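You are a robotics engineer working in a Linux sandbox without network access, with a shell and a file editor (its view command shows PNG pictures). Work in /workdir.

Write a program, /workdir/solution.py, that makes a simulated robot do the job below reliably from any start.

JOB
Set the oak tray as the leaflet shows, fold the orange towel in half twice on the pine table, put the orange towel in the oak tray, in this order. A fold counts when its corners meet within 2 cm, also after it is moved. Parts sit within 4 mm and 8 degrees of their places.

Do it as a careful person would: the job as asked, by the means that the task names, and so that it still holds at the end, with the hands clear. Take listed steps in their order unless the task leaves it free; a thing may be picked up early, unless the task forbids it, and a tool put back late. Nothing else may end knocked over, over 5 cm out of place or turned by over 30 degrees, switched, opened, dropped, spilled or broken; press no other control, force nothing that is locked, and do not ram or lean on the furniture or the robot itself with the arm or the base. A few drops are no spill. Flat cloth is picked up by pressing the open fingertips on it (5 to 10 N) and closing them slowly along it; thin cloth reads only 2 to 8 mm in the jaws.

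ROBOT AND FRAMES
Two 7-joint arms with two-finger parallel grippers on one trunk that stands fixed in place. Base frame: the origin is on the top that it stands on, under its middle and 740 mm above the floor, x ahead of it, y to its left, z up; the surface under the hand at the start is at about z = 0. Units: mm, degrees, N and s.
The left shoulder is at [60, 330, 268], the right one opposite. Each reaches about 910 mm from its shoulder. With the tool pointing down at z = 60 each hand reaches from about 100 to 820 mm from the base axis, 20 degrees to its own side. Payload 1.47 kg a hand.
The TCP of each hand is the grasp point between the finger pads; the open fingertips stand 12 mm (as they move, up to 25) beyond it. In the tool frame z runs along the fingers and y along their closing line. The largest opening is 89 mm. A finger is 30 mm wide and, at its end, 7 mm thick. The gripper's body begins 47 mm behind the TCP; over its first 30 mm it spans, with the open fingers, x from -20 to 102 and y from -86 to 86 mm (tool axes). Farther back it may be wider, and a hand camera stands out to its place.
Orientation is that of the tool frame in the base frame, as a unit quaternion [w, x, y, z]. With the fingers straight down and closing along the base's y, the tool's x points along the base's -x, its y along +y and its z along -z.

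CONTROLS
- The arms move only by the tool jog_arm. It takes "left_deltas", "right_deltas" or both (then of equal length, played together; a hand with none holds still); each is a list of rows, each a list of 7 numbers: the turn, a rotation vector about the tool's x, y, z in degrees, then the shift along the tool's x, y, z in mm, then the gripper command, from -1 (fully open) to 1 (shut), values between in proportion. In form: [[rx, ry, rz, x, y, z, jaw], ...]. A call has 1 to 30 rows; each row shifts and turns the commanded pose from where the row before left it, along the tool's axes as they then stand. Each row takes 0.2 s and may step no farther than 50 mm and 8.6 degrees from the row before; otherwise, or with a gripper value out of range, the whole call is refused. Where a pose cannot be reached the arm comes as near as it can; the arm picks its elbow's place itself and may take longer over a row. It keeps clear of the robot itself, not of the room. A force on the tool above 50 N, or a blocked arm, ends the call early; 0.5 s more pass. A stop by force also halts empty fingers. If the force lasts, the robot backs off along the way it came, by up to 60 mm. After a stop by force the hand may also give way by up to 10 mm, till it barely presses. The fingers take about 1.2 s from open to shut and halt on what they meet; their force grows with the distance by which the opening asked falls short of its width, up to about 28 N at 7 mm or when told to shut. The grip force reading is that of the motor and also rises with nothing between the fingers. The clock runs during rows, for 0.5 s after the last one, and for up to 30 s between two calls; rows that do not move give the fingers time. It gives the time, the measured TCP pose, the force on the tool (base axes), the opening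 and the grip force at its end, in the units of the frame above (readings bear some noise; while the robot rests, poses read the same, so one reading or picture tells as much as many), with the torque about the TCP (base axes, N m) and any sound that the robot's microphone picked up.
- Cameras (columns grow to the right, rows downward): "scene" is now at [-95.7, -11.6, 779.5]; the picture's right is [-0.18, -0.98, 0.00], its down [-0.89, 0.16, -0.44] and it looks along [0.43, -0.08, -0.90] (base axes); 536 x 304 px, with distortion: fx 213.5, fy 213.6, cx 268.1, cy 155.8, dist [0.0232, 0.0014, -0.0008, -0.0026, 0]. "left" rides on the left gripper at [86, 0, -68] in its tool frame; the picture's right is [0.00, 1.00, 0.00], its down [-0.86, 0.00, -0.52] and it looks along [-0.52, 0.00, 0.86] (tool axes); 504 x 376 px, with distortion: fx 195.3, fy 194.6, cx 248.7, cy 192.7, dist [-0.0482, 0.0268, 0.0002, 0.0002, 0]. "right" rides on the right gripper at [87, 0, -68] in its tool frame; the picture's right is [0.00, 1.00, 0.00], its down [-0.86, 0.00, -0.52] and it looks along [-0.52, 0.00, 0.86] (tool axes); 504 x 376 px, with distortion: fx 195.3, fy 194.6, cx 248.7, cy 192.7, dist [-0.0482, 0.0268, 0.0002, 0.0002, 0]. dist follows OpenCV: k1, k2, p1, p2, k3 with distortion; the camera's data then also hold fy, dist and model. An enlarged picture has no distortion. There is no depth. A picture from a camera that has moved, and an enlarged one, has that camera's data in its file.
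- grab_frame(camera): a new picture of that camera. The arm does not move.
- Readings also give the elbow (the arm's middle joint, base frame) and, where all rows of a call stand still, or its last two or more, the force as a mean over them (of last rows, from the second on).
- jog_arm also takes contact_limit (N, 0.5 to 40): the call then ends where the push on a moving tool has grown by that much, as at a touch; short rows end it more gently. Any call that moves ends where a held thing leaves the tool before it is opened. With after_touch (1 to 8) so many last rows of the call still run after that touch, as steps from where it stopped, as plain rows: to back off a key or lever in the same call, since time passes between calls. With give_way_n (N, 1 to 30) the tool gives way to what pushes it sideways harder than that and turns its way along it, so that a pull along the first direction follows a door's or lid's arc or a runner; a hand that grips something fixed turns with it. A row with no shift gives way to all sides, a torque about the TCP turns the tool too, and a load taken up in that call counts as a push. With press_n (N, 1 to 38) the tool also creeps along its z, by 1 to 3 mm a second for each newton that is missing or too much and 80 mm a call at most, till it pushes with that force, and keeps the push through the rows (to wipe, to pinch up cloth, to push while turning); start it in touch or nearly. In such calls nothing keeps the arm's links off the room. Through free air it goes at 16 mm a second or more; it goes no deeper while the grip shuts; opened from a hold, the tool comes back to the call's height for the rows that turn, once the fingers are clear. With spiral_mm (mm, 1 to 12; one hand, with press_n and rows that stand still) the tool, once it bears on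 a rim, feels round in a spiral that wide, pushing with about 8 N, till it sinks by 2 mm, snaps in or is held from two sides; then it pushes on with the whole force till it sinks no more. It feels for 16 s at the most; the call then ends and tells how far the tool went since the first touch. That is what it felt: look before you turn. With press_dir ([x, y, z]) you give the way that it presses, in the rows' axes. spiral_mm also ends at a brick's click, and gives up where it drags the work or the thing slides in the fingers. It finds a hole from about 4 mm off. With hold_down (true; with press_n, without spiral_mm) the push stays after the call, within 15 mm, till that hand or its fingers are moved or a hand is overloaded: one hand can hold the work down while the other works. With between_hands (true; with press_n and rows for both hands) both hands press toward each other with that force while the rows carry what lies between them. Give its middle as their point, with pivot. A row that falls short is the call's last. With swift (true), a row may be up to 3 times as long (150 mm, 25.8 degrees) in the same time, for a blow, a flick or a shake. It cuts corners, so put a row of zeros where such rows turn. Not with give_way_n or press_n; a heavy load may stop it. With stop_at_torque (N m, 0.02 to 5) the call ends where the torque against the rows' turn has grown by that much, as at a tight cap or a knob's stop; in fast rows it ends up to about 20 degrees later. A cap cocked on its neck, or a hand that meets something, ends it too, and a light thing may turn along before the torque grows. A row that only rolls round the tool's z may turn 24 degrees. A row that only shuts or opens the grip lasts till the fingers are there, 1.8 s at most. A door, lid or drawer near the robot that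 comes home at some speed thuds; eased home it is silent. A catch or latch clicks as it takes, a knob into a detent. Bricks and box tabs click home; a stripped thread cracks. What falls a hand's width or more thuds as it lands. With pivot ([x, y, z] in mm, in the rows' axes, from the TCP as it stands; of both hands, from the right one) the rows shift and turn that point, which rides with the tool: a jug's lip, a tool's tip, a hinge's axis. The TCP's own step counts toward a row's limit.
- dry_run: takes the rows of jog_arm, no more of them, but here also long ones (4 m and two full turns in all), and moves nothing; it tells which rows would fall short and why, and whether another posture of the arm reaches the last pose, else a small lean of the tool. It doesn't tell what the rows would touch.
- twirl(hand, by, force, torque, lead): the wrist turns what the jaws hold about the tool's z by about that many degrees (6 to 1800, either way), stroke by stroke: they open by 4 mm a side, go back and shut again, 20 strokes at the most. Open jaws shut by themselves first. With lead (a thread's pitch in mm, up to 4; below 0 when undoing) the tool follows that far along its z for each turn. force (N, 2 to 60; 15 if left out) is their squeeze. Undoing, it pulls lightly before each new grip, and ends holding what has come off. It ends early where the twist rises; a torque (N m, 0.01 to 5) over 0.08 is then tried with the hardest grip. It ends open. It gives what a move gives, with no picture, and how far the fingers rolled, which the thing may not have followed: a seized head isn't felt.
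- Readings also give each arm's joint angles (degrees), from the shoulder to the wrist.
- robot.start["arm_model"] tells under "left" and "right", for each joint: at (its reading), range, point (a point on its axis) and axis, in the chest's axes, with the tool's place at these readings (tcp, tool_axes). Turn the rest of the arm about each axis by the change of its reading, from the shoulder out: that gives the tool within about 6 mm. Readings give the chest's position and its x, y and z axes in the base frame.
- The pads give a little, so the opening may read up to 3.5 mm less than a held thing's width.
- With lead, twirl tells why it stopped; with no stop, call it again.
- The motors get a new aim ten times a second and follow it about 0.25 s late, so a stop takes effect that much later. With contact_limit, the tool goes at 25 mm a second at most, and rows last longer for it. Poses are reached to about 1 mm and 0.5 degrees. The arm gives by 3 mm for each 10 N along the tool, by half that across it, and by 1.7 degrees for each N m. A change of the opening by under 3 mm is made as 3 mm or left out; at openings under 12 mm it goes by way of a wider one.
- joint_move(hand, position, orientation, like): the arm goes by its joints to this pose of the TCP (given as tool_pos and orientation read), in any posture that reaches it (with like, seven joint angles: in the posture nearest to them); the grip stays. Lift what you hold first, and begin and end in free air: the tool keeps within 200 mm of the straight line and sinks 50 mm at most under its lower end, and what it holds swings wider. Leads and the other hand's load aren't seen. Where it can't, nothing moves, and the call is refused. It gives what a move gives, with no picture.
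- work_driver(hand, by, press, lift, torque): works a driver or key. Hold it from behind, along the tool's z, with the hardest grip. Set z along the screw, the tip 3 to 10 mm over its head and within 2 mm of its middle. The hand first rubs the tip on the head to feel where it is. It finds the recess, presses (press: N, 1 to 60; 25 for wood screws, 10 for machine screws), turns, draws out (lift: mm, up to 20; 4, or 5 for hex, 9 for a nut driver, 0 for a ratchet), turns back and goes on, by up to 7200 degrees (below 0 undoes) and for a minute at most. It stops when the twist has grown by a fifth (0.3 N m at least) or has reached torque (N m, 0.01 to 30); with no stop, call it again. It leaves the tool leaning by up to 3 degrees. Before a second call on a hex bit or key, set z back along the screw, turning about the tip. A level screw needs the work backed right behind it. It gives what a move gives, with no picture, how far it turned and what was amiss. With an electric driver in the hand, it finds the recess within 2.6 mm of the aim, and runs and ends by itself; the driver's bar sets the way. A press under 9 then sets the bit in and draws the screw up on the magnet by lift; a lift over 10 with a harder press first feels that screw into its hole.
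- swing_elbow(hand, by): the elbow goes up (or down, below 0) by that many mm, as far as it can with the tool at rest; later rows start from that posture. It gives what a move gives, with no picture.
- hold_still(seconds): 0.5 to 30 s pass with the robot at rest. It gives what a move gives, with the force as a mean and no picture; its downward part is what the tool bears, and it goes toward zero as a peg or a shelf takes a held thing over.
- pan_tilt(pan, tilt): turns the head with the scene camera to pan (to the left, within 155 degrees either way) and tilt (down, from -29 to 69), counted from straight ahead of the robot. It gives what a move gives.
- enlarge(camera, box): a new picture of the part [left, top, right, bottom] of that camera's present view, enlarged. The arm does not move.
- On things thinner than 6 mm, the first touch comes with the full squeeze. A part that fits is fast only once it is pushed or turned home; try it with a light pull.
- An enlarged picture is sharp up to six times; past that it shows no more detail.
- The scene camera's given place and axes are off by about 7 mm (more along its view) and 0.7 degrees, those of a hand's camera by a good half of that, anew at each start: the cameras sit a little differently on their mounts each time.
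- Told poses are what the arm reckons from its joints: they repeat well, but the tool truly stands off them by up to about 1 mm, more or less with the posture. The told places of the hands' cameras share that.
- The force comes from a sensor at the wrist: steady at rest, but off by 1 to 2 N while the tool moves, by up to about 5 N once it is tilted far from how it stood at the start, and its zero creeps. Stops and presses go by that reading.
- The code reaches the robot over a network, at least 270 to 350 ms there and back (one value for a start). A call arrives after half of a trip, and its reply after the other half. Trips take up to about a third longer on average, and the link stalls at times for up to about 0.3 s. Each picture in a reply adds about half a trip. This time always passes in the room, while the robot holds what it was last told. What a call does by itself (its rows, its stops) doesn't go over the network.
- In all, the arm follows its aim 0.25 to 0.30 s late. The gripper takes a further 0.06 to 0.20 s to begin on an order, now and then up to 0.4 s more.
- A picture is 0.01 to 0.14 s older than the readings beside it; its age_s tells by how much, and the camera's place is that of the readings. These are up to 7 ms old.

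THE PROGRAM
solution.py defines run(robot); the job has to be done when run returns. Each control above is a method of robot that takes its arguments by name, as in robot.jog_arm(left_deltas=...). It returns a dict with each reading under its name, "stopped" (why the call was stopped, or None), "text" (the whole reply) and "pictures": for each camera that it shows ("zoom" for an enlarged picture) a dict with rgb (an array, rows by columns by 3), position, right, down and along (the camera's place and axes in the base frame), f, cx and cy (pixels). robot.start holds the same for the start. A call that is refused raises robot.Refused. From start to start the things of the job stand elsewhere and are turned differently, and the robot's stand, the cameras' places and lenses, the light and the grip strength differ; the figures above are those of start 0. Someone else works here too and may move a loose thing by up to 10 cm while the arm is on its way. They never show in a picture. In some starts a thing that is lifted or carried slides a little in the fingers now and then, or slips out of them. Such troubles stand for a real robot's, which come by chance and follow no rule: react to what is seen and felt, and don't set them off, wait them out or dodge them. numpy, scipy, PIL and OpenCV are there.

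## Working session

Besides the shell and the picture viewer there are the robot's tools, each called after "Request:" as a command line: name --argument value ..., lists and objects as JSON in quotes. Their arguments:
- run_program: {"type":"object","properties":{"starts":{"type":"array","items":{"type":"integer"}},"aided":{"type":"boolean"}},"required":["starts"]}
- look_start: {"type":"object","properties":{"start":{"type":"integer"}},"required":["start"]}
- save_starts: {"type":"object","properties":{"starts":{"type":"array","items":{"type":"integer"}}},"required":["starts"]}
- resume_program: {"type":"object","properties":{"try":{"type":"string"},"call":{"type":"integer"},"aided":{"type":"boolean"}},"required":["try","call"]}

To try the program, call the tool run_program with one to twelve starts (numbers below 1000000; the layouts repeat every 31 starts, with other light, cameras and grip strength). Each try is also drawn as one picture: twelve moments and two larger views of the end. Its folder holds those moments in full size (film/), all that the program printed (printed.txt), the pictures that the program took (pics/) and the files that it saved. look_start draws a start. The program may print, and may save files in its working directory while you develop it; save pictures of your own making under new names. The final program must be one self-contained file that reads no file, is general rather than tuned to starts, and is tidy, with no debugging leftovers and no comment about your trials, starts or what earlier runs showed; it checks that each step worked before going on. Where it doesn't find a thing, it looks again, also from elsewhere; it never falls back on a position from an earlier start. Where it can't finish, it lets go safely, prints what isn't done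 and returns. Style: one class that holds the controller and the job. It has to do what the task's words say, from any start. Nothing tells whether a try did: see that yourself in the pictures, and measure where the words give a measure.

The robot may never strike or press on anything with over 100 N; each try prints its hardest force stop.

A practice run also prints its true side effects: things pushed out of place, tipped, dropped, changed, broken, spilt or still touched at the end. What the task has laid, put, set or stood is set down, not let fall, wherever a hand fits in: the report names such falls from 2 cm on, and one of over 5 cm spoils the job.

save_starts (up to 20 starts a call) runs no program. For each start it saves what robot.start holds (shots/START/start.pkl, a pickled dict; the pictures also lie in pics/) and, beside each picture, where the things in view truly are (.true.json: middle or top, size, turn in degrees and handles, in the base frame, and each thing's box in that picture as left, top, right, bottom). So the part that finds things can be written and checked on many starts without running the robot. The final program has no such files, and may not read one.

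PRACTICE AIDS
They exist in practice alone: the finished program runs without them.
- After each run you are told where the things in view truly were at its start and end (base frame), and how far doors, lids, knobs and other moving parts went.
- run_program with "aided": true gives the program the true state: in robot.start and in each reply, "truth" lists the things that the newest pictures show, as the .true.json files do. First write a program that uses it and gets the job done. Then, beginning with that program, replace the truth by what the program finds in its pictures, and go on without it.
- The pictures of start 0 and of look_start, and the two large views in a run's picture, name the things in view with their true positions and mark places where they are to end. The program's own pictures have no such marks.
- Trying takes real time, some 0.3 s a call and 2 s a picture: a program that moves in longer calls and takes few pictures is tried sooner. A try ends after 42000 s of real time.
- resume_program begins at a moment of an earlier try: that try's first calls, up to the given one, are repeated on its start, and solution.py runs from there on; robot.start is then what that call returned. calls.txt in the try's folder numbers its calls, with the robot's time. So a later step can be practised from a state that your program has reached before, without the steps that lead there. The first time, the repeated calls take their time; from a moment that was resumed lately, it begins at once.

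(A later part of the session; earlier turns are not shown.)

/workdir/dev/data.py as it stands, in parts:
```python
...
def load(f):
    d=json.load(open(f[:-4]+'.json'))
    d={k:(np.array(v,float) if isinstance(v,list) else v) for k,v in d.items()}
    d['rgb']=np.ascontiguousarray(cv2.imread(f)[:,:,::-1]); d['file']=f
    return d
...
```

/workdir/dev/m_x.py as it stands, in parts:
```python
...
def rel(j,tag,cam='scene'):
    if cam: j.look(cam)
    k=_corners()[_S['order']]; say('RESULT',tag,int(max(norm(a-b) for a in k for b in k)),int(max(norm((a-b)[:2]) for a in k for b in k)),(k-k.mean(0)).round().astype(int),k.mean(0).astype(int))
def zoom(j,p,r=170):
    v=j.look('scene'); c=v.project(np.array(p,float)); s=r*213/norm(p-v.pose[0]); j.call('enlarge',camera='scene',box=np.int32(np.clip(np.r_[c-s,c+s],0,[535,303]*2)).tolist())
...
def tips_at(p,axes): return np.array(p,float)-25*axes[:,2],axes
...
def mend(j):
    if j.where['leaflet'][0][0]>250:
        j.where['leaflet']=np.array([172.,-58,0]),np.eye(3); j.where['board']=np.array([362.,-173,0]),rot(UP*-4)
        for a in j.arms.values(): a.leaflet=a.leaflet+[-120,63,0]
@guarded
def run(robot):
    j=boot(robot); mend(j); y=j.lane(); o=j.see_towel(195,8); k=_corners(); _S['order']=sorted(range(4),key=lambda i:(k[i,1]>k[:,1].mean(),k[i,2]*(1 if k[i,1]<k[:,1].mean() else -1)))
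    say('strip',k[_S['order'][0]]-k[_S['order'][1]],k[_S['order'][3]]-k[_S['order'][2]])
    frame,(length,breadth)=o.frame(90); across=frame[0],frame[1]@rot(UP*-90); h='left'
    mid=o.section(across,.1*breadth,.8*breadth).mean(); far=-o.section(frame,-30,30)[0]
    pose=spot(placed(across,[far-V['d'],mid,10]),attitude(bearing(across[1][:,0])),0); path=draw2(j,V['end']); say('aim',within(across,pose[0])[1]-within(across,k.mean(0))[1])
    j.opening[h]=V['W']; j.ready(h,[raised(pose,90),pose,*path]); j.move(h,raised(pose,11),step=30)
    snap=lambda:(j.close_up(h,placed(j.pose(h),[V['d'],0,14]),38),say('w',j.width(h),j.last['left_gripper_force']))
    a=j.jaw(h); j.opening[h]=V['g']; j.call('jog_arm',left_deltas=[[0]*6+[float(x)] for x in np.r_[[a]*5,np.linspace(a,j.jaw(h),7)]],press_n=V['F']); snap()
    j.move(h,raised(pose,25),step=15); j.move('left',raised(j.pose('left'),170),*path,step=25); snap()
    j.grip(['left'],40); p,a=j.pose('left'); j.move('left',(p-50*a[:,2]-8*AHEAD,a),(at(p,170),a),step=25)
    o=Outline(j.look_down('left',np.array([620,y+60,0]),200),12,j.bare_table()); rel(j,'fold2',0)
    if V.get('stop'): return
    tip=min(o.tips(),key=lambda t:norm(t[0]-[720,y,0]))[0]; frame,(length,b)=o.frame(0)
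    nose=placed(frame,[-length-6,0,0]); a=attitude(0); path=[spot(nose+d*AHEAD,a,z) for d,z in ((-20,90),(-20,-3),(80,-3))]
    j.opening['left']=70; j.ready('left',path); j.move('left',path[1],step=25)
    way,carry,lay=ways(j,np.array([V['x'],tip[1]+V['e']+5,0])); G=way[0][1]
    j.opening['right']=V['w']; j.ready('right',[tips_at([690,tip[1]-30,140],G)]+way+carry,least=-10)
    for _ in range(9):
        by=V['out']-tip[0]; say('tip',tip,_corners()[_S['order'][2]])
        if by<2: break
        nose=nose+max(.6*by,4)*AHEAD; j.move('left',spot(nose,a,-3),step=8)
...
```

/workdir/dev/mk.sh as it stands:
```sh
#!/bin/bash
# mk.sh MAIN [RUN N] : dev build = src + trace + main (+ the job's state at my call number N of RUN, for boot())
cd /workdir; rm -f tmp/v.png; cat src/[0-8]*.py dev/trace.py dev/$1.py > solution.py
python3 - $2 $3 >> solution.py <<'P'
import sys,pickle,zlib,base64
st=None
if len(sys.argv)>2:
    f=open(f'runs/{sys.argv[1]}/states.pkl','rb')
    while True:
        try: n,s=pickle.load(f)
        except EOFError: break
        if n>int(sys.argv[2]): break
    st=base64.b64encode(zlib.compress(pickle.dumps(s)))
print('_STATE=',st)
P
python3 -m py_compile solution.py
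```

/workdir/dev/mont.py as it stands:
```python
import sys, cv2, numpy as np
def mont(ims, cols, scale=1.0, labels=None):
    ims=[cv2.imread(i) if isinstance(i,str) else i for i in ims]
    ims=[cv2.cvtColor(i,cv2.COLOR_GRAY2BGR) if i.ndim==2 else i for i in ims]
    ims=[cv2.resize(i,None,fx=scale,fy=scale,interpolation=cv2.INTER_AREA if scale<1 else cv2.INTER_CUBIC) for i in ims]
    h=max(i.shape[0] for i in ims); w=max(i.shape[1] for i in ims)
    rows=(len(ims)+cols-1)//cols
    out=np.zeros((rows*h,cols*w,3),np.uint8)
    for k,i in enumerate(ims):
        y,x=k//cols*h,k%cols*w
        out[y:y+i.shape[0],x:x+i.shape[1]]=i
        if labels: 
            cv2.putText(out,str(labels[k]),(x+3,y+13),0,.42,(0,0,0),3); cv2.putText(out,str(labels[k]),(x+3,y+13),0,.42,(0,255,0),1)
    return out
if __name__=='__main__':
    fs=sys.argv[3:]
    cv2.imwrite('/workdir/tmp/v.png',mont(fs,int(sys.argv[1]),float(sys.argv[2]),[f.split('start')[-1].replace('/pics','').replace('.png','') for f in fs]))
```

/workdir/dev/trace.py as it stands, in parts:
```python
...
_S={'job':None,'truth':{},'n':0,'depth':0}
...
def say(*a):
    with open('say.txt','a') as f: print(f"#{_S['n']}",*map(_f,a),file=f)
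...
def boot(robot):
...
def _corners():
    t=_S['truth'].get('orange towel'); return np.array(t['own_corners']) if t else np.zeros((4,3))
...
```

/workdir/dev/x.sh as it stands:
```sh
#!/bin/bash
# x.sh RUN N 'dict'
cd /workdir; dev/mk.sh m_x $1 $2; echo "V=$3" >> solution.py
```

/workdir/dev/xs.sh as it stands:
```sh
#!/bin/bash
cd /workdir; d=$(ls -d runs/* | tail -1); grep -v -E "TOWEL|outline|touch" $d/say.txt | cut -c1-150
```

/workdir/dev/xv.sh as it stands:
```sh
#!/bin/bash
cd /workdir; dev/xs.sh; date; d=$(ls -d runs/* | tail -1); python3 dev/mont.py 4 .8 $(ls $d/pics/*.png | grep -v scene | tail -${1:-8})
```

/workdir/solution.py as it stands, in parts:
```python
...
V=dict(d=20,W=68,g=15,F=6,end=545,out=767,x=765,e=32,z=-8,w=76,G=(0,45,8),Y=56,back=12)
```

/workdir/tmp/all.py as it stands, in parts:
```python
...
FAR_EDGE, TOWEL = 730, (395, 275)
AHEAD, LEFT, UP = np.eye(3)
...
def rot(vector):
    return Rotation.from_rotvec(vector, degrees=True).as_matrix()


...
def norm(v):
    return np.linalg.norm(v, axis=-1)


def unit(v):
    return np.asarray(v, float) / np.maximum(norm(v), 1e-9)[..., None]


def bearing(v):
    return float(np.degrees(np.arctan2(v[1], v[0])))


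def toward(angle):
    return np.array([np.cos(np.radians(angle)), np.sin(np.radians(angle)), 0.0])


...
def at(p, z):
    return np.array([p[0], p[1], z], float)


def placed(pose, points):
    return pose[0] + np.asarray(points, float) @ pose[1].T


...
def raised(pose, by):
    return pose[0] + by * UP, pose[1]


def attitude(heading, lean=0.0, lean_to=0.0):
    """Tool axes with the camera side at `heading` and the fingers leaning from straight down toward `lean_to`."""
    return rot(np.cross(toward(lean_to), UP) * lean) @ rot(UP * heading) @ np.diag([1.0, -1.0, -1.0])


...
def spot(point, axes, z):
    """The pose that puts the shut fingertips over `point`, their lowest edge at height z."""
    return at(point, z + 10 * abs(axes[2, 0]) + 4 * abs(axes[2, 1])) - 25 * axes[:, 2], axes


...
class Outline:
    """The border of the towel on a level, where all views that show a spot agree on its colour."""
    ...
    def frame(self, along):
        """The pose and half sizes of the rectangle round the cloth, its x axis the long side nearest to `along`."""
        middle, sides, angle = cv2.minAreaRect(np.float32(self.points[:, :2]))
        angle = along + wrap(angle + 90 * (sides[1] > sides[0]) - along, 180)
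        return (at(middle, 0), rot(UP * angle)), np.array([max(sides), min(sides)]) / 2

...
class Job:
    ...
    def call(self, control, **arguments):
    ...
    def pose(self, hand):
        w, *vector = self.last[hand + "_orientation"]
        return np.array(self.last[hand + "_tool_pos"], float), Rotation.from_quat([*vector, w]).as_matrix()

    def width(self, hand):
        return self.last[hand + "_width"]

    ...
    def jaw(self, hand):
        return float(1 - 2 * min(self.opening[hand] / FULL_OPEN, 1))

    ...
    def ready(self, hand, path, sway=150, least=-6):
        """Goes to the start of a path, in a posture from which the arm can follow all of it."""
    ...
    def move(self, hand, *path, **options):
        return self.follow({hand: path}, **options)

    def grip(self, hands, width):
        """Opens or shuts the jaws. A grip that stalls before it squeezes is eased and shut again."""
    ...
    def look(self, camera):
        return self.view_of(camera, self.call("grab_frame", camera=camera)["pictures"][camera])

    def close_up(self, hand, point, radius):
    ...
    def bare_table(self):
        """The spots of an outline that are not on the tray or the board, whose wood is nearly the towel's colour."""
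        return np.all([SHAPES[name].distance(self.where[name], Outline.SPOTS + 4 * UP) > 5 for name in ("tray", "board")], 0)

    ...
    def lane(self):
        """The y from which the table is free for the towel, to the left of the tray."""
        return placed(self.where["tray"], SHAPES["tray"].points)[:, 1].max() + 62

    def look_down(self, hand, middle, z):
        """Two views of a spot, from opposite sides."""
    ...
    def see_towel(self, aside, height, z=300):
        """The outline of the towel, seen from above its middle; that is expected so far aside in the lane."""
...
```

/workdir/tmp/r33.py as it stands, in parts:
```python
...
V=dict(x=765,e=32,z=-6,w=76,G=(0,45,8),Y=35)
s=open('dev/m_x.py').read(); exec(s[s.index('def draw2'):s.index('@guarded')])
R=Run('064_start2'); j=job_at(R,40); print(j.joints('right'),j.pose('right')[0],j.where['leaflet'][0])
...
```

View /workdir/tmp/v.png

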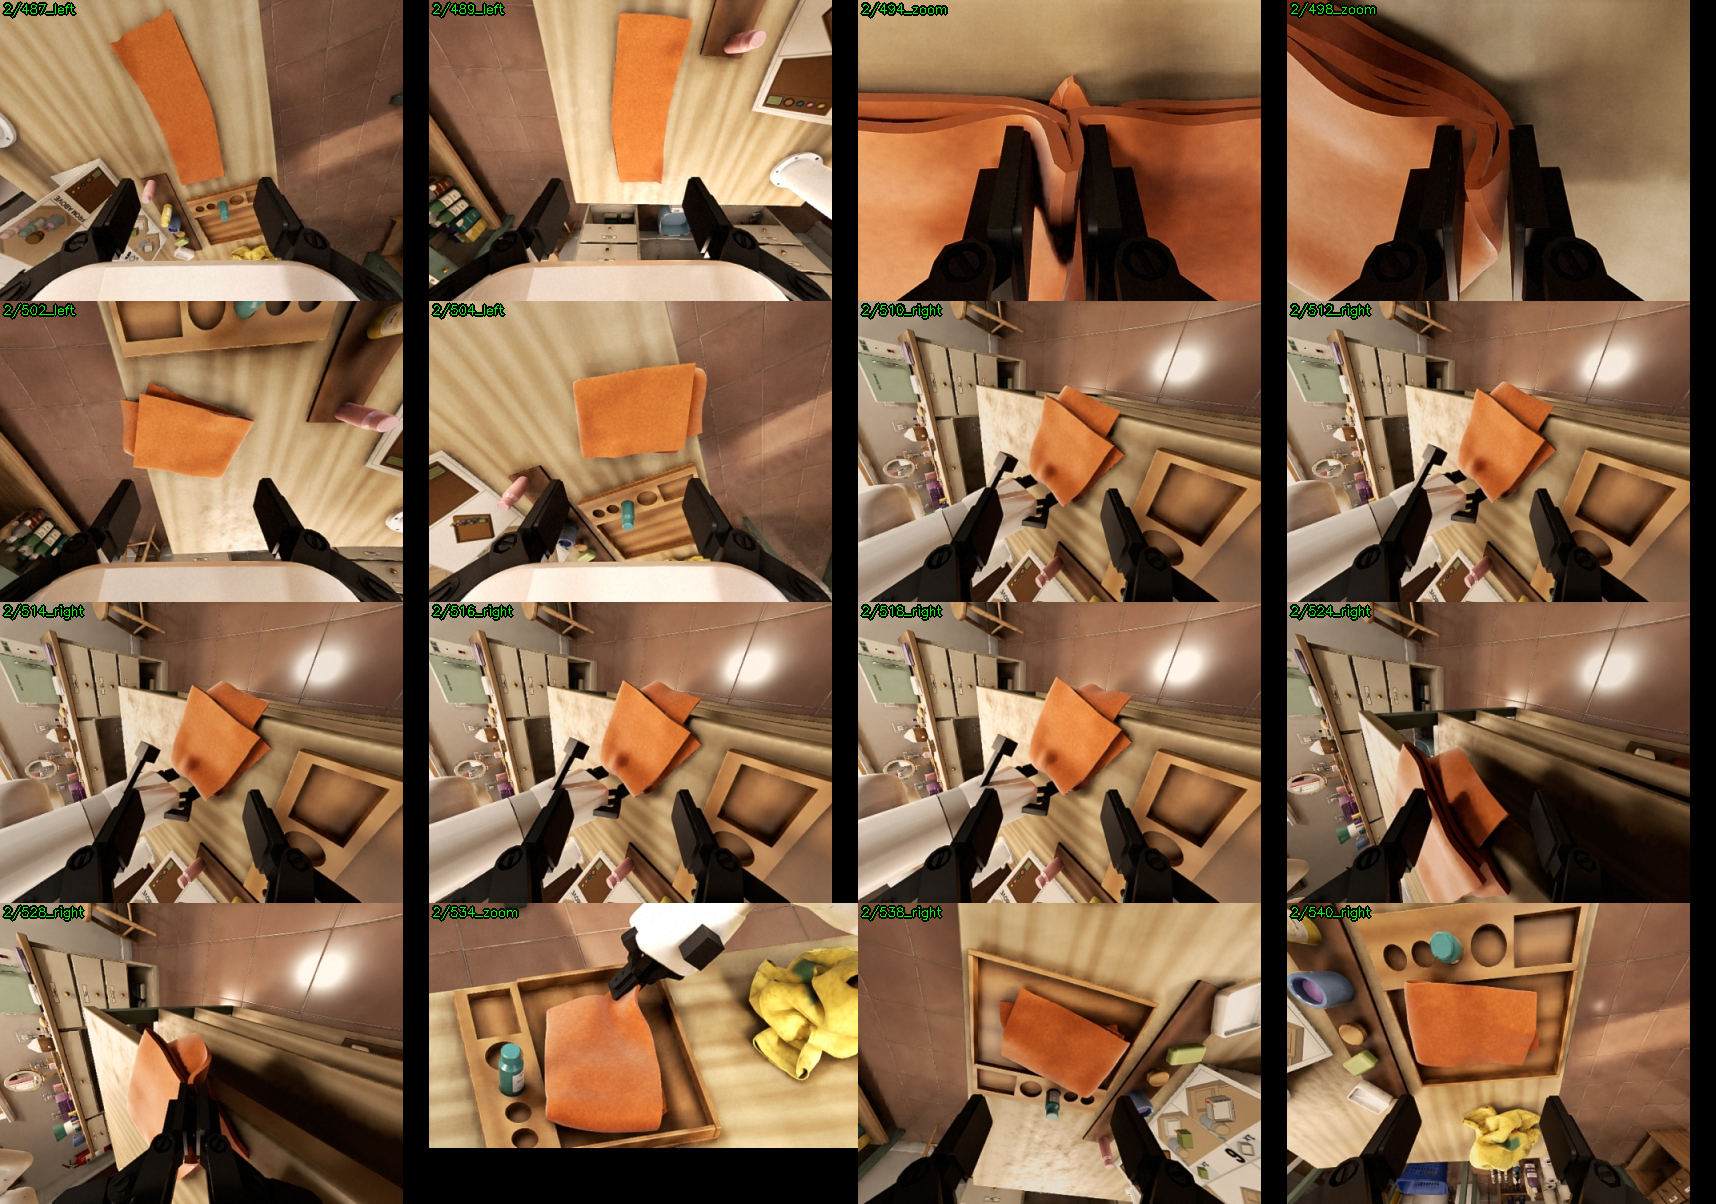

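```bash
cd /workdir
python3 - <<'E'
s=open('dev/m_x.py').read()
a=s.index("    j.opening[h]=V['W']"); b=s.index("    j.move(h,raised(pose,25)")
s=s[:a]+'''    snap=lambda d=V['d']:(j.close_up(h,placed(j.pose(h),[d,0,14]),42),say('w',j.width(h),j.last['left_gripper_force']))
    def gather(g):
        a=j.jaw(h); j.opening[h]=g; j.call('jog_arm',left_deltas=[[0]*6+[float(x)] for x in np.r_[[a]*5,np.linspace(a,j.jaw(h),7)]],press_n=V['F'])
    first=placed(pose,[V['d']-V['d1'],0,0]),pose[1]
    j.opening[h]=V['W']; j.ready(h,[raised(first,90),pose,*path]); j.move(h,raised(first,11),step=30); gather(V['g1']); snap(V['d1'])
    j.move(h,raised(first,14)); j.grip([h],V['W2']); j.move(h,raised(pose,14),raised(pose,11),step=15); snap(); gather(V['g']); snap()
'''+s[b:]
open('dev/m_x.py','w').write(s)
E
dev/x.sh 043_start2 429 "dict(d=20,W=70,d1=60,g1=36,W2=46,g=0,F=6,end=545,out=767,x=765,e=32,z=-8,w=76,G=(0,45,8),Y=56,back=12)"
```

```text
(no output)
```

Request:
resume_program --try "043_start2" --call 429 --aided true

```text
start 2: the program ran to its end; ended at 1093 s after 55 calls; force stops 0; side effects: none; picture: runs/069_start2/film.png
truly, at the start (base frame, mm): oak tray middle [577.0, -214.0, 12.0], turned 90.0 degrees; teal miniature middle [405.0, -7.0, 36.0], turned -28.0 degrees; pink miniature middle [334.0, 48.0, 44.0], turned -136.0 degrees; yellow miniature middle [345.0, -65.0, 44.0], turned 90.0 degrees; stoneware crock middle [345.0, -130.0, 31.0], turned 90.0 degrees; wide cork middle [345.0, -200.0, 19.0], turned 90.0 degrees; china dish middle [312.0, -352.0, 20.0], turned -139.0 degrees; olive soap tablet middle [329.0, -261.0, 19.0], turned 117.0 degrees; orange towel middle [642.0, 143.0, 20.0], its own corners [[635.0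, 215.0, 3.0], [526.0, 124.0, 15.0], [714.0, 82.0, 3.0], [720.0, 192.0, 3.0]], 31% lying open; pine table top [340.0, -110.0, 0.0], turned -90.0 degrees; oak tray top [577.0, -252.0, 6.0], turned 90.0 degrees; oak tray leaflet middle [172.0, -58.0, 133.0], turned 91.0 degrees; toiletries board middle [345.0, -150.0, 4.0], turned 90.0 degrees
truly, at the end (base frame, mm): oak tray middle [577.0, -214.0, 12.0], turned 90.0 degrees; teal miniature middle [549.0, -123.0, 42.0], turned -29.0 degrees; pink miniature middle [364.0, 26.0, 44.0], turned -140.0 degrees; yellow miniature middle [367.0, -87.0, 44.0], turned 86.0 degrees; stoneware crock middle [363.0, -153.0, 31.0], turned 86.0 degrees; wide cork middle [359.0, -222.0, 19.0], turned 86.0 degrees; china dish middle [315.0, -372.0, 20.0], turned -143.0 degrees; olive soap tablet middle [339.0, -282.0, 19.0], turned 113.0 degrees; orange towel middle [563.0, -244.0, 22.0], its own corners [[654.0, -306.0, 14.0], [687.0, -290.0, 10.0], [588.0, -291.0, 9.0], [659.0, -313.0, 19.0]], 26% lying open; pine table top [340.0, -110.0, 0.0], turned -90.0 degrees; oak tray top [577.0, -252.0, 6.0], turned 90.0 degrees; toiletries board middle [362.0, -173.0, 4.0], turned 86.0 degrees; yellow t-shirt middle [606.0, -542.0, 31.0], its own corners (two of the hem, then the upper outer ends) [[574.0, -553.0, 9.0], [600.0, -560.0, 1.0], [664.0, -628.0, 1.0], [579.0, -442.0, 2.0]], the middle of its top edge [649.0, -525.0, 2.0], 22% lying open; oak tray leaflet middle [176.0, -60.0, 133.0], turned 92.0 degrees
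```

```bash
cd /workdir; dev/xs.sh; d=$(ls -d runs/* | tail -1); python3 dev/mont.py 4 .8 $d/pics/*zoom.png $(ls $d/pics/*right.png | tail -4 | head -3)
```

```text
#7 strip [-2.0,-3.0,-14.0] [-1.0,-3.0,-6.0]
#7 aim -.85
#12 w 36 2.2
#16 w 46 .00
#18 w 8.8 22.7
#22 w 8.8 22.9
#28 RESULT fold2 54 54 [[28,10,-7],[-19,-18,-7],[-3,-1,10],[-5,8,4]] [709,-1,10]
#30 TIGHT right 3.5 ([688,-58,158] y-0 t134)
#31 tip [686,-10.8,.00] [706,-2.0,20.0]
#33 tip [775,5.8,.00] [749,2.0,19.0]
#33 RESULT pushed 52 50 [[23,11,-17],[-18,-19,-3],[-1,-1,13],[-3,8,7]] [750,2,6]
#42 grip [r,6.4,27.8]
#43 RESULT gripped 64 57 [[23,20,2],[-12,-26,-27],[-4,-1,18],[-7,8,8]] [747,13,30]
#44 RESULT hang 261 138 [[-24,14,67],[93,24,-167],[-37,-24,54],[-32,-13,45]] [599,34,262]
#47 RESULT laid 97 94 [[38,10,-3],[-56,2,-27],[13,-10,20],[5,-2,9]] [644,-292,35]
#55 RESULT end 99 99 [[40,10,-3],[-59,9,-4],[12,-13,6],[7,-6,1]] [647,-300,13]
```

View /workdir/tmp/v.png

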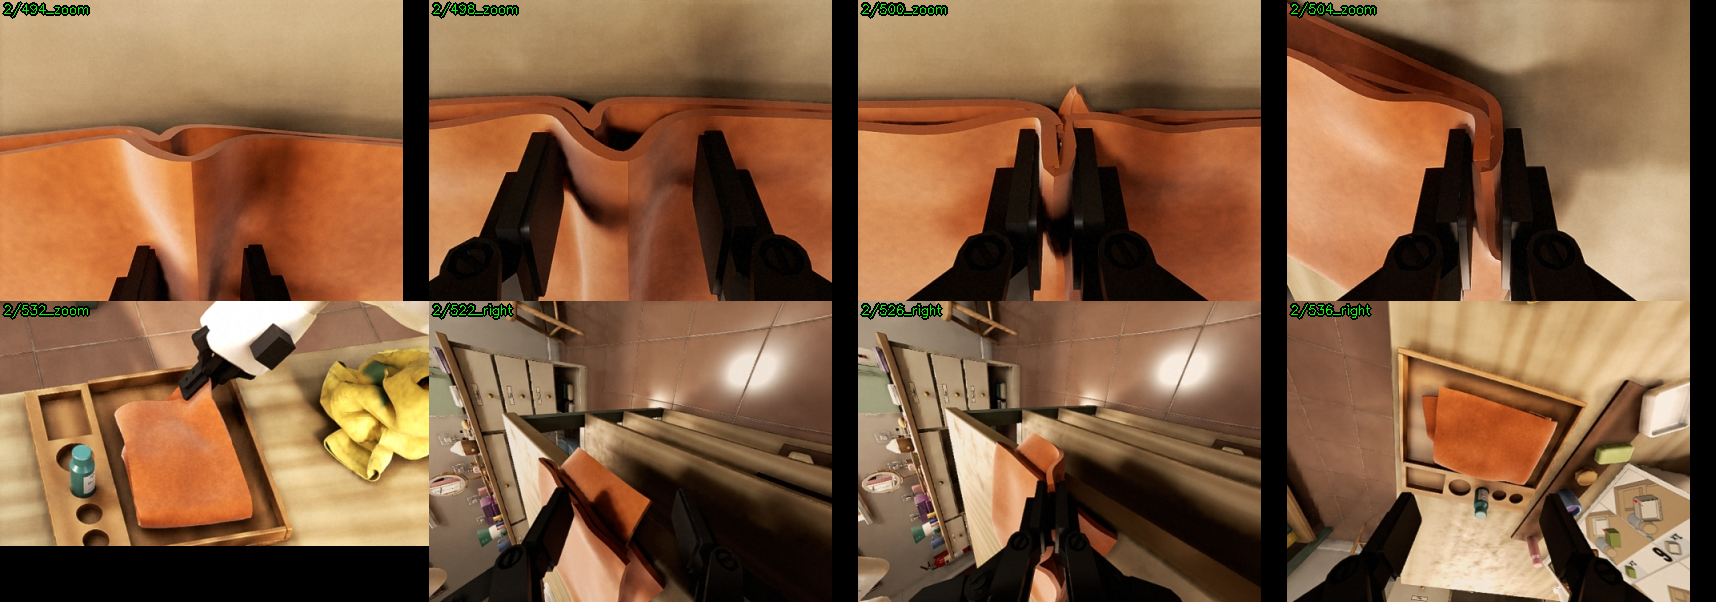

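```bash
cd /workdir
python3 - <<'E'
s=open('dev/m_x.py').read()
a=s.index("    first=placed"); b=s.index("    j.move(h,raised(pose,25)")
s=s[:a]+'''    j.opening[h]=V['W']; j.ready(h,[raised(pose,90),pose,*path]); j.move(h,raised(pose,11),step=30); gather(V['g1']); snap()
    if 'g' in V: j.move(h,raised(pose,11)); j.grip([h],V['g']); snap()
'''+s[b:]
s=s.replace("j.move('left',raised(j.pose('left'),170),*path,step=25); snap()","j.move('left',raised(j.pose('left'),170),*path[:2],step=25); snap(); j.move('left',*path[2:],step=25); snap()")
open('dev/m_x.py','w').write(s)
E
dev/x.sh 043_start2 429 "dict(d=20,W=57,g1=15,F=6,end=545,Y=56,stop=1)"
```

```text
(no output)
```

Request:
resume_program --try "043_start2" --call 429 --aided true

```text
start 2: the program ran to its end; ended at 1009 s after 16 calls; force stops 0; side effects: wt towel on the floor; picture: runs/070_start2/film.png
truly, at the start (base frame, mm): oak tray middle [577.0, -214.0, 12.0], turned 90.0 degrees; teal miniature middle [405.0, -7.0, 36.0], turned -28.0 degrees; pink miniature middle [334.0, 48.0, 44.0], turned -136.0 degrees; yellow miniature middle [345.0, -65.0, 44.0], turned 90.0 degrees; stoneware crock middle [345.0, -130.0, 31.0], turned 90.0 degrees; wide cork middle [345.0, -200.0, 19.0], turned 90.0 degrees; china dish middle [312.0, -352.0, 20.0], turned -139.0 degrees; olive soap tablet middle [329.0, -261.0, 19.0], turned 117.0 degrees; orange towel middle [642.0, 143.0, 20.0], its own corners [[635.0, 215.0, 3.0], [526.0, 124.0, 15.0], [714.0, 82.0, 3.0], [720.0, 192.0, 3.0]], 31% lying open; pine table top [340.0, -110.0, 0.0], turned -90.0 degrees; oak tray top [577.0, -252.0, 6.0], turned 90.0 degrees; oak tray leaflet middle [172.0, -58.0, 133.0], turned 91.0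 degrees; toiletries board middle [345.0, -150.0, 4.0], turned 90.0 degrees
truly, at the end (base frame, mm): oak tray middle [577.0, -214.0, 12.0], turned 90.0 degrees; teal miniature middle [549.0, -123.0, 42.0], turned -29.0 degrees; pink miniature middle [364.0, 26.0, 44.0], turned -140.0 degrees; yellow miniature middle [367.0, -87.0, 44.0], turned 86.0 degrees; stoneware crock middle [363.0, -153.0, 31.0], turned 86.0 degrees; wide cork middle [359.0, -222.0, 19.0], turned 86.0 degrees; china dish middle [315.0, -372.0, 20.0], turned -143.0 degrees; olive soap tablet middle [339.0, -282.0, 19.0], turned 113.0 degrees; orange towel middle [840.0, 72.0, -722.0], its own corners [[766.0, -62.0, -737.0], [973.0, 48.0, -737.0], [1010.0, 118.0, -737.0], [863.0, -1.0, -726.0]], 32% lying open; pine table top [340.0, -110.0, 0.0], turned -90.0 degrees; oak tray top [577.0, -252.0, 6.0], turned 90.0 degrees; yellow t-shirt middle [606.0, -542.0, 31.0], its own corners (two of the hem, then the upper outer ends) [[574.0, -553.0, 9.0], [600.0, -560.0, 1.0], [664.0, -628.0, 1.0], [579.0, -442.0, 2.0]], the middle of its top edge [649.0, -525.0, 2.0], 22% lying open; toiletries board middle [362.0, -173.0, 4.0], turned 86.0 degrees; oak tray leaflet middle [176.0, -60.0, 133.0], turned 92.0 degrees
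```

```bash
cd /workdir; dev/xs.sh; dev/x.sh 043_start2 429 "dict(d=20,W=86,g1=32,g=14,F=6,end=545,Y=56,stop=1)"
```

```text
#7 strip [-2.0,-3.0,-14.0] [-1.0,-3.0,-6.0]
#7 aim -.91
#12 w 16.0 5.5
#15 w 14.4 .60
#16 TEXT jog_arm [stopped in row 17 (left hand): the held thing left the tool; the commanded pose is now the measured one]
#16 SETBACK stopped in row 17 (left hand): the held thing left the tool; the commanded pose is now the measured one
```

Request:
resume_program --try "043_start2" --call 429 --aided true

```text
start 2: the program ran to its end; ended at 1026 s after 26 calls; force stops 0; side effects: none; picture: runs/071_start2/film.png
truly, at the start (base frame, mm): oak tray middle [577.0, -214.0, 12.0], turned 90.0 degrees; teal miniature middle [405.0, -7.0, 36.0], turned -28.0 degrees; pink miniature middle [334.0, 48.0, 44.0], turned -136.0 degrees; yellow miniature middle [345.0, -65.0, 44.0], turned 90.0 degrees; stoneware crock middle [345.0, -130.0, 31.0], turned 90.0 degrees; wide cork middle [345.0, -200.0, 19.0], turned 90.0 degrees; china dish middle [312.0, -352.0, 20.0], turned -139.0 degrees; olive soap tablet middle [329.0, -261.0, 19.0], turned 117.0 degrees; orange towel middle [642.0, 143.0, 20.0], its own corners [[635.0, 215.0, 3.0], [526.0, 124.0, 15.0], [714.0, 82.0, 3.0], [720.0, 192.0, 3.0]], 31% lying open; pine table top [340.0, -110.0, 0.0], turned -90.0 degrees; oak tray top [577.0, -252.0, 6.0], turned 90.0 degrees; oak tray leaflet middle [172.0, -58.0, 133.0], turned 91.0 degrees; toiletries board middle [345.0, -150.0, 4.0], turned 90.0 degrees
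truly, at the end (base frame, mm): oak tray middle [577.0, -214.0, 12.0], turned 90.0 degrees; teal miniature middle [549.0, -123.0, 42.0], turned -29.0 degrees; pink miniature middle [364.0, 26.0, 44.0], turned -140.0 degrees; yellow miniature middle [367.0, -87.0, 44.0], turned 86.0 degrees; stoneware crock middle [363.0, -153.0, 31.0], turned 86.0 degrees; wide cork middle [359.0, -222.0, 19.0], turned 86.0 degrees; china dish middle [315.0, -372.0, 20.0], turned -143.0 degrees; olive soap tablet middle [339.0, -282.0, 19.0], turned 113.0 degrees; orange towel middle [631.0, 63.0, 13.0], its own corners [[705.0, -14.0, 13.0], [704.0, -21.0, 7.0], [693.0, -20.0, 3.0], [704.0, -25.0, 19.0]], 25% lying open; pine table top [340.0, -110.0, 0.0], turned -90.0 degrees; oak tray top [577.0, -252.0, 6.0], turned 90.0 degrees; yellow t-shirt middle [606.0, -542.0, 31.0], its own corners (two of the hem, then the upper outer ends) [[574.0, -553.0, 9.0], [600.0, -560.0, 1.0], [664.0, -628.0, 1.0], [579.0, -442.0, 2.0]], the middle of its top edge [649.0, -525.0, 2.0], 22% lying open; toiletries board middle [362.0, -173.0, 4.0], turned 86.0 degrees
```

```bash
cd /workdir; dev/xs.sh; python3 dev/mont.py 4 .8 runs/070*/pics/*zoom.png $(ls runs/070*/pics/*left.png | tail -1) runs/071*/pics/*zoom.png
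```

```text
#7 strip [-2.0,-3.0,-14.0] [-1.0,-3.0,-6.0]
#7 aim -.87
#12 w 33 2.5
#15 w 16.0 7.2
#18 w 14.7 3.9
#20 w 15.2 5.0
#26 RESULT fold2 20 13 [[2,-1,-4],[-8,0,-8],[2,-5,8],[4,6,2]] [701,-20,10]
```

View /workdir/tmp/v.png

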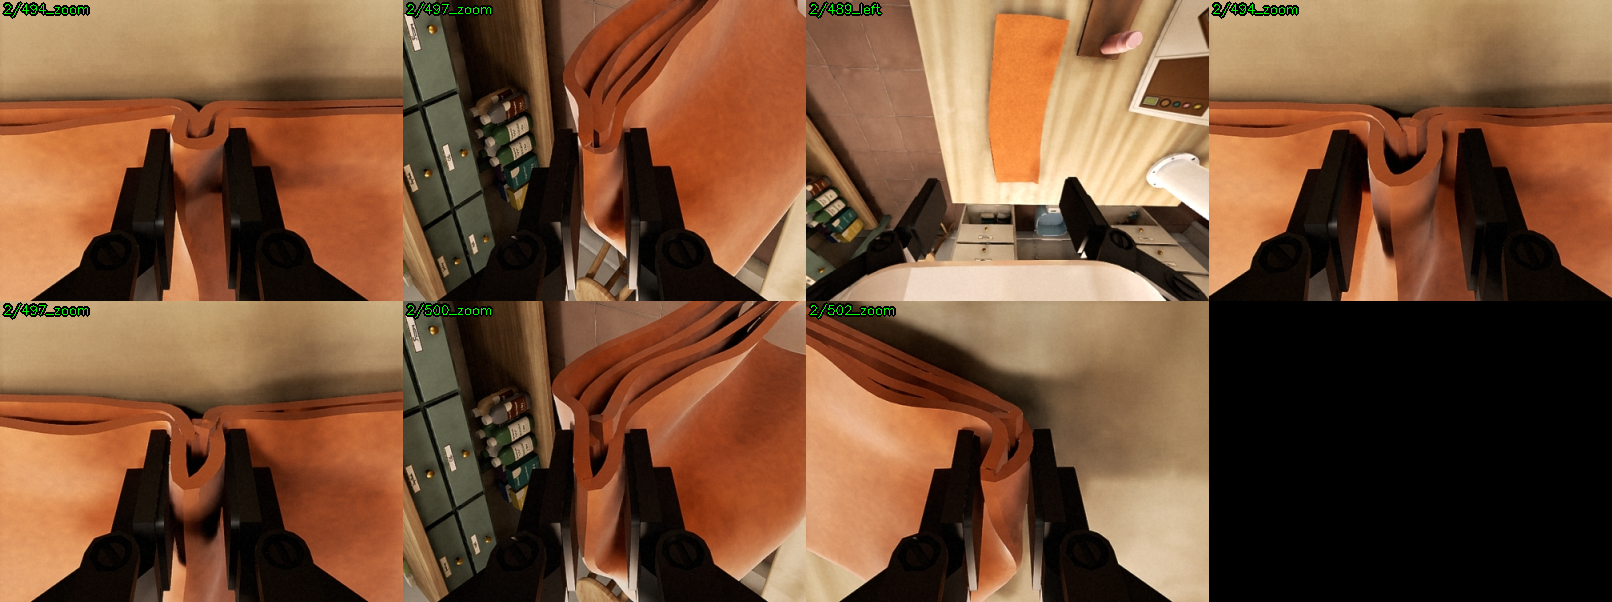

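```bash
cd /workdir
cp dev/m_x.py dev/m_x_pinch.py
python3 - <<'E'
s=open('dev/m_x.py').read()
s=s[:s.index('@guarded')]+'''@guarded
def run(robot):
    j=boot(robot); mend(j); y=j.lane(); o=j.see_towel(195,8); k=_corners(); O=_S['order']=sorted(range(4),key=lambda i:(k[i,1]>k[:,1].mean(),k[i,2]*(1 if k[i,1]<k[:,1].mean() else -1)))
    frame,(length,breadth)=o.frame(90); h='left'; pivot=placed(frame,[-110,breadth,0])
    arc=lambda t,z,d=0:spot(pivot+255*toward(90-t)+d*toward(-t),attitude(-t),z)
    j.opening[h]=80; j.ready(h,[arc(0,90,-30),arc(0,-6,-30),arc(35,-6)]); j.move(h,arc(0,-6,-30),step=25); j.move(h,*[arc(t,-6,-12) for t in (0,8,16,24)],step=10); t=24
    for _ in range(8):
        j.look('scene'); k=_corners()[O]; by=V['out']-k[2:,0].mean()
        if by<2: break
        t+=max(by*.7,3)/5; j.move(h,arc(t,-6,-12),step=8)
    j.move(h,arc(t,0,-35),arc(t,150,-35)); say('strip',k.astype(int))
    A,C=k[2:].mean(0),k[:2].mean(0); u=unit(at(A-C,0)); out=bearing(u)-90; G=attitude(0,45,-90); P=np.array([V['x'],A[1]-V['e'],0])
    way=[tips_at(P+d,G) for d in ([0,V['e']+5,90],[0,V['e']+5,V['z']],[0,0,V['z']])]
    S=P-V['back']*AHEAD; g=(S-A)@u; E=at(C,0)+at(S-A,0)-2*g*u; M=(S+E)/2; R=norm(S-M); say('g',g,R,out)
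    turn=[tips_at(M+(S-M)*np.cos(np.radians(a))*f+UP*(14+R*f*np.sin(np.radians(a))),rot(toward(out)*(l))@attitude(out*s,-out*s,out)) for a,f,l,s in ((30,.9,-35,.4),(60,.88,-20,.8),(90,.93,-5,1),(120,.93,0,1),(150,.95,5,1),(170,1,10,1),(180,1,10,1))]
    j.opening[h]=V['w']; j.ready(h,way+turn,least=-10); j.move(h,*way[1:],contact_limit=6); j.look(h)
    j.call('jog_arm',left_deltas=[[0,0,0,*((23-V['z'])/5*UP@G).tolist(),float(x)] for x in np.linspace(j.jaw(h),.1,5)]); j.opening[h]=40
    p,a=j.pose(h); j.move(h,(p-V['back']*AHEAD,a),step=6); j.grip([h],0); j.look(h)
    for part in (turn[:3],turn[3:5],turn[5:]): j.move(h,*part,step=20); zoom(j,M-60*u+50*UP)
    rel(j,'held',0); j.grip([h],30); p,a=j.pose(h); j.move(h,(p-25*u+10*UP,a),(p-30*u+120*UP,a),step=15)
    o=Outline(j.look_down('left',at(M-100*u,0)-60*AHEAD,200),12,j.bare_table()); rel(j,'fold2',0)
'''
open('dev/m_x.py','w').write(s)
E
dev/x.sh 043_start2 429 "dict(out=768,x=762,e=24,z=-8,w=76,back=10)"
```

```text
(no output)
```

Request:
resume_program --try "043_start2" --call 429 --aided true

```text
start 2: the program ran to its end; ended at 1052 s after 52 calls; force stops 0; side effects: none; picture: runs/072_start2/film.png
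truly, at the start (base frame, mm): oak tray middle [577.0, -214.0, 12.0], turned 90.0 degrees; teal miniature middle [405.0, -7.0, 36.0], turned -28.0 degrees; pink miniature middle [334.0, 48.0, 44.0], turned -136.0 degrees; yellow miniature middle [345.0, -65.0, 44.0], turned 90.0 degrees; stoneware crock middle [345.0, -130.0, 31.0], turned 90.0 degrees; wide cork middle [345.0, -200.0, 19.0], turned 90.0 degrees; china dish middle [312.0, -352.0, 20.0], turned -139.0 degrees; olive soap tablet middle [329.0, -261.0, 19.0], turned 117.0 degrees; orange towel middle [642.0, 143.0, 20.0], its own corners [[635.0, 215.0, 3.0], [526.0, 124.0, 15.0], [714.0, 82.0, 3.0], [720.0, 192.0, 3.0]], 31% lying open; pine table top [340.0, -110.0, 0.0], turned -90.0 degrees; oak tray top [577.0, -252.0, 6.0], turned 90.0 degrees; oak tray leaflet middle [172.0, -58.0, 133.0], turned 91.0 degrees; toiletries board middle [345.0, -150.0, 4.0], turned 90.0 degrees
truly, at the end (base frame, mm): oak tray middle [577.0, -214.0, 12.0], turned 90.0 degrees; teal miniature middle [549.0, -123.0, 42.0], turned -29.0 degrees; pink miniature middle [364.0, 26.0, 44.0], turned -140.0 degrees; yellow miniature middle [367.0, -87.0, 44.0], turned 86.0 degrees; stoneware crock middle [363.0, -153.0, 31.0], turned 86.0 degrees; wide cork middle [359.0, -222.0, 19.0], turned 86.0 degrees; china dish middle [315.0, -372.0, 20.0], turned -143.0 degrees; olive soap tablet middle [339.0, -282.0, 19.0], turned 113.0 degrees; orange towel middle [594.0, 129.0, 7.0], its own corners [[767.0, 205.0, 0.0], [528.0, -56.0, 3.0], [533.0, -59.0, 17.0], [769.0, 207.0, 7.0]], 50% lying open; pine table top [340.0, -110.0, 0.0], turned -90.0 degrees; oak tray top [577.0, -252.0, 6.0], turned 90.0 degrees; yellow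 t-shirt middle [606.0, -542.0, 31.0], its own corners (two of the hem, then the upper outer ends) [[574.0, -553.0, 9.0], [600.0, -560.0, 1.0], [664.0, -628.0, 1.0], [579.0, -442.0, 2.0]], the middle of its top edge [649.0, -525.0, 2.0], 22% lying open; toiletries board middle [362.0, -173.0, 4.0], turned 86.0 degrees; oak tray leaflet middle [176.0, -60.0, 133.0], turned 92.0 degrees
```

```bash
cd /workdir; dev/xv.sh 7
```

```text
#28 strip [[551,-43,3],[554,-41,17],[767,208,8],[764,206,-2]]
#28 g -27.0 137 -41
#35 grip [l,.00,21.4]
#45 RESULT held 331 331 [[-110,-125,-2],[-105,-124,4],[108,125,2],[107,123,-5]] [660,80,4]
#52 RESULT fold2 356 356 [[-121,-130,-4],[-116,-133,10],[120,133,0],[118,131,-7]] [649,74,6]
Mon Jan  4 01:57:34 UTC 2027
```

View /workdir/tmp/v.png

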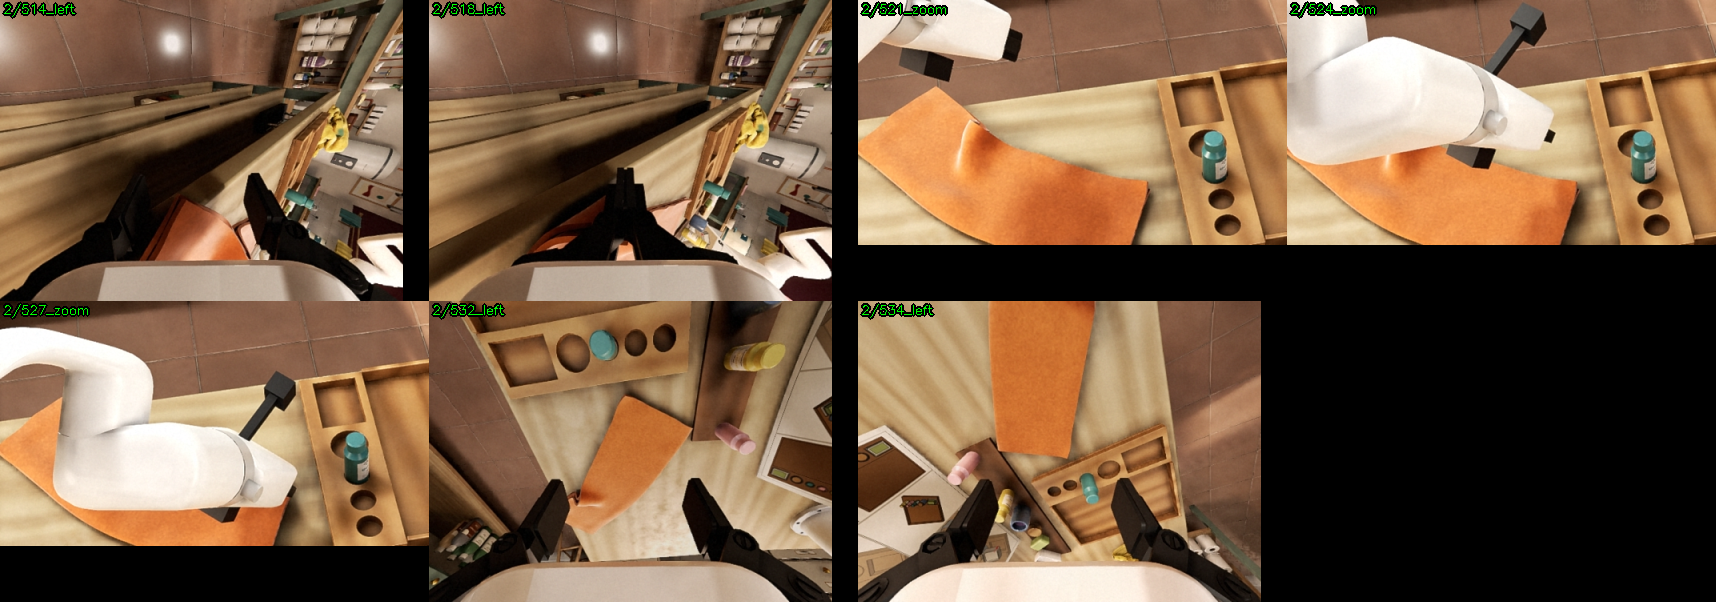

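```bash
cd /workdir
for d in runs/043_*; do grep -B2 FLAT $d/say.txt | grep TOWEL | sed "s/^/${d:9} /" | cut -c1-150; done; grep -l "left the tool" runs/0[12]*/say.txt runs/04[0-9]*/say.txt runs/05*/say.txt 2>/dev/null; grep -h -B3 "left the tool" runs/04[0-3]*/say.txt | cut -c1-120 | head -20; python3 - <<'E'
import json,glob
for f in glob.glob('shots/2/**/*scene*.true.json',recursive=True):
    d=json.load(open(f)); d=d if isinstance(d,list) else d.get('things',d)
    print([t for t in d if 'table' in t['name']])
E
```

```text
start15 #312 TOWEL  [[438,-20,11],[433,353,3],[711,367,3],[703,-29,13]] .98 top 23 d [373,278,396,265,473,467]
start16 #122 TOWEL  [[713,-81,3],[703,317,3],[440,308,14],[440,-78,4]] .97 top 14 d [398,263,386,273,475,474]
start18 #129 TOWEL  [[673,35,3],[705,432,3],[440,443,17],[404,65,4]] .97 top 17 d [398,265,379,270,470,474]
start18 #296 TOWEL  [[692,41,3],[707,433,8],[442,438,13],[427,53,3]] .96 top 13 d [392,265,385,265,469,472]
start2 #267 TOWEL  [[667,-66,3],[702,328,3],[436,334,17],[419,-53,6]] .94 top 17 d [395,266,387,248,462,474]
start2 #413 TOWEL  [[436,350,6],[426,-33,3],[692,-40,11],[701,354,3]] .96 top 11 d [383,266,394,265,466,474]
start29 #293 TOWEL  [[439,28,9],[431,413,3],[705,429,3],[707,32,8]] .97 top 9 d [385,274,397,268,481,470]
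start3 #497 TOWEL  [[425,284,3],[418,-66,3],[687,-97,3],[701,299,4]] .96 top 35 d [350,270,396,276,462,461]
start4 #297 TOWEL  [[435,402,4],[397,19,7],[667,-13,3],[701,381,7]] .98 top 9 d [384,271,395,266,475,472]
start4 #443 TOWEL  [[701,-26,3],[703,369,3],[441,364,18],[432,-17,4]] .96 top 18 d [395,262,381,269,468,471]
runs/011_start26/say.txt
runs/012_start26/say.txt
runs/013_start4/say.txt
runs/014_start4/say.txt
runs/018_start4/say.txt
runs/020_start26/say.txt
runs/028_start13/say.txt
runs/028_start5/say.txt
runs/041_start18/say.txt
runs/042_start3/say.txt
runs/042_start4/say.txt
runs/043_start16/say.txt
runs/043_start2/say.txt
runs/043_start29/say.txt
runs/043_start3/say.txt
runs/043_start4/say.txt
runs/059_start2/say.txt
#111 TOWEL  [[616,191,3],[711,519,3],[665,371,5],[687,43,3]] .49 top 31 d [341,154,328,164,186,476]
#115 touch l [689.6, 58.8, 30.0] [1.5,.10,5.3]
#116 grip [l,3.2,20.6]
#118 TEXT jog_arm [stopped in row 9 (left hand): the held thing left the tool; the commanded pose is now the measured on
#118 SETBACK stopped in row 9 (left hand): the held thing left the tool; the commanded pose is now the measured one
--
#174 touch l [537.4, 265.3, 27.3] [.50,-1.5,5.4]
#175 grip [l,2.3,24.0]
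#178 REFUSED joint_move it found no way there; nothing moved
#180 TEXT jog_arm [stopped in row 2 (left hand): the held thing left the tool; the commanded pose is now the measured on
#180 touch l [626.7, 346.0, 355.6] [-.40,-1.1,.20]
#180 SETBACK stopped in row 2 (left hand): the held thing left the tool; the commanded pose is now the measured one
--
#154 TOWEL  [[699,11,27],[533,309,3],[718,466,21],[550,113,3]] .51 top 77 d [341,243,391,182,455,196]
#157 touch l [539.9, 306.7, 26.8] [.50,-2.2,6.0]
#159 grip [l,3.6,27.5]
#164 TEXT jog_arm [stopped in row 2 (left hand): the held thing left the tool; the commanded pose is now the measured on
#164 touch l [626.9, 394.4, 356.8] [.30,.00,-1.4]
#164 SETBACK stopped in row 2 (left hand): the held thing left the tool; the commanded pose is now the measured one
--
[{'name': 'olive soap tablet', 'centre': [329.0, -261.0, 19.0], 'size': [34.0, 56.0, 22.0], 'yaw': 117.0, 'tilt': 0, 'foot_top_z': [8.0, 30.0], 'box': [303, 128, 318, 143]}, {'name': 'pine table', 'top': [340.0, -110.0, 0.0], 'size': [1180.0, 780.0], 'yaw': -90.0}]
```

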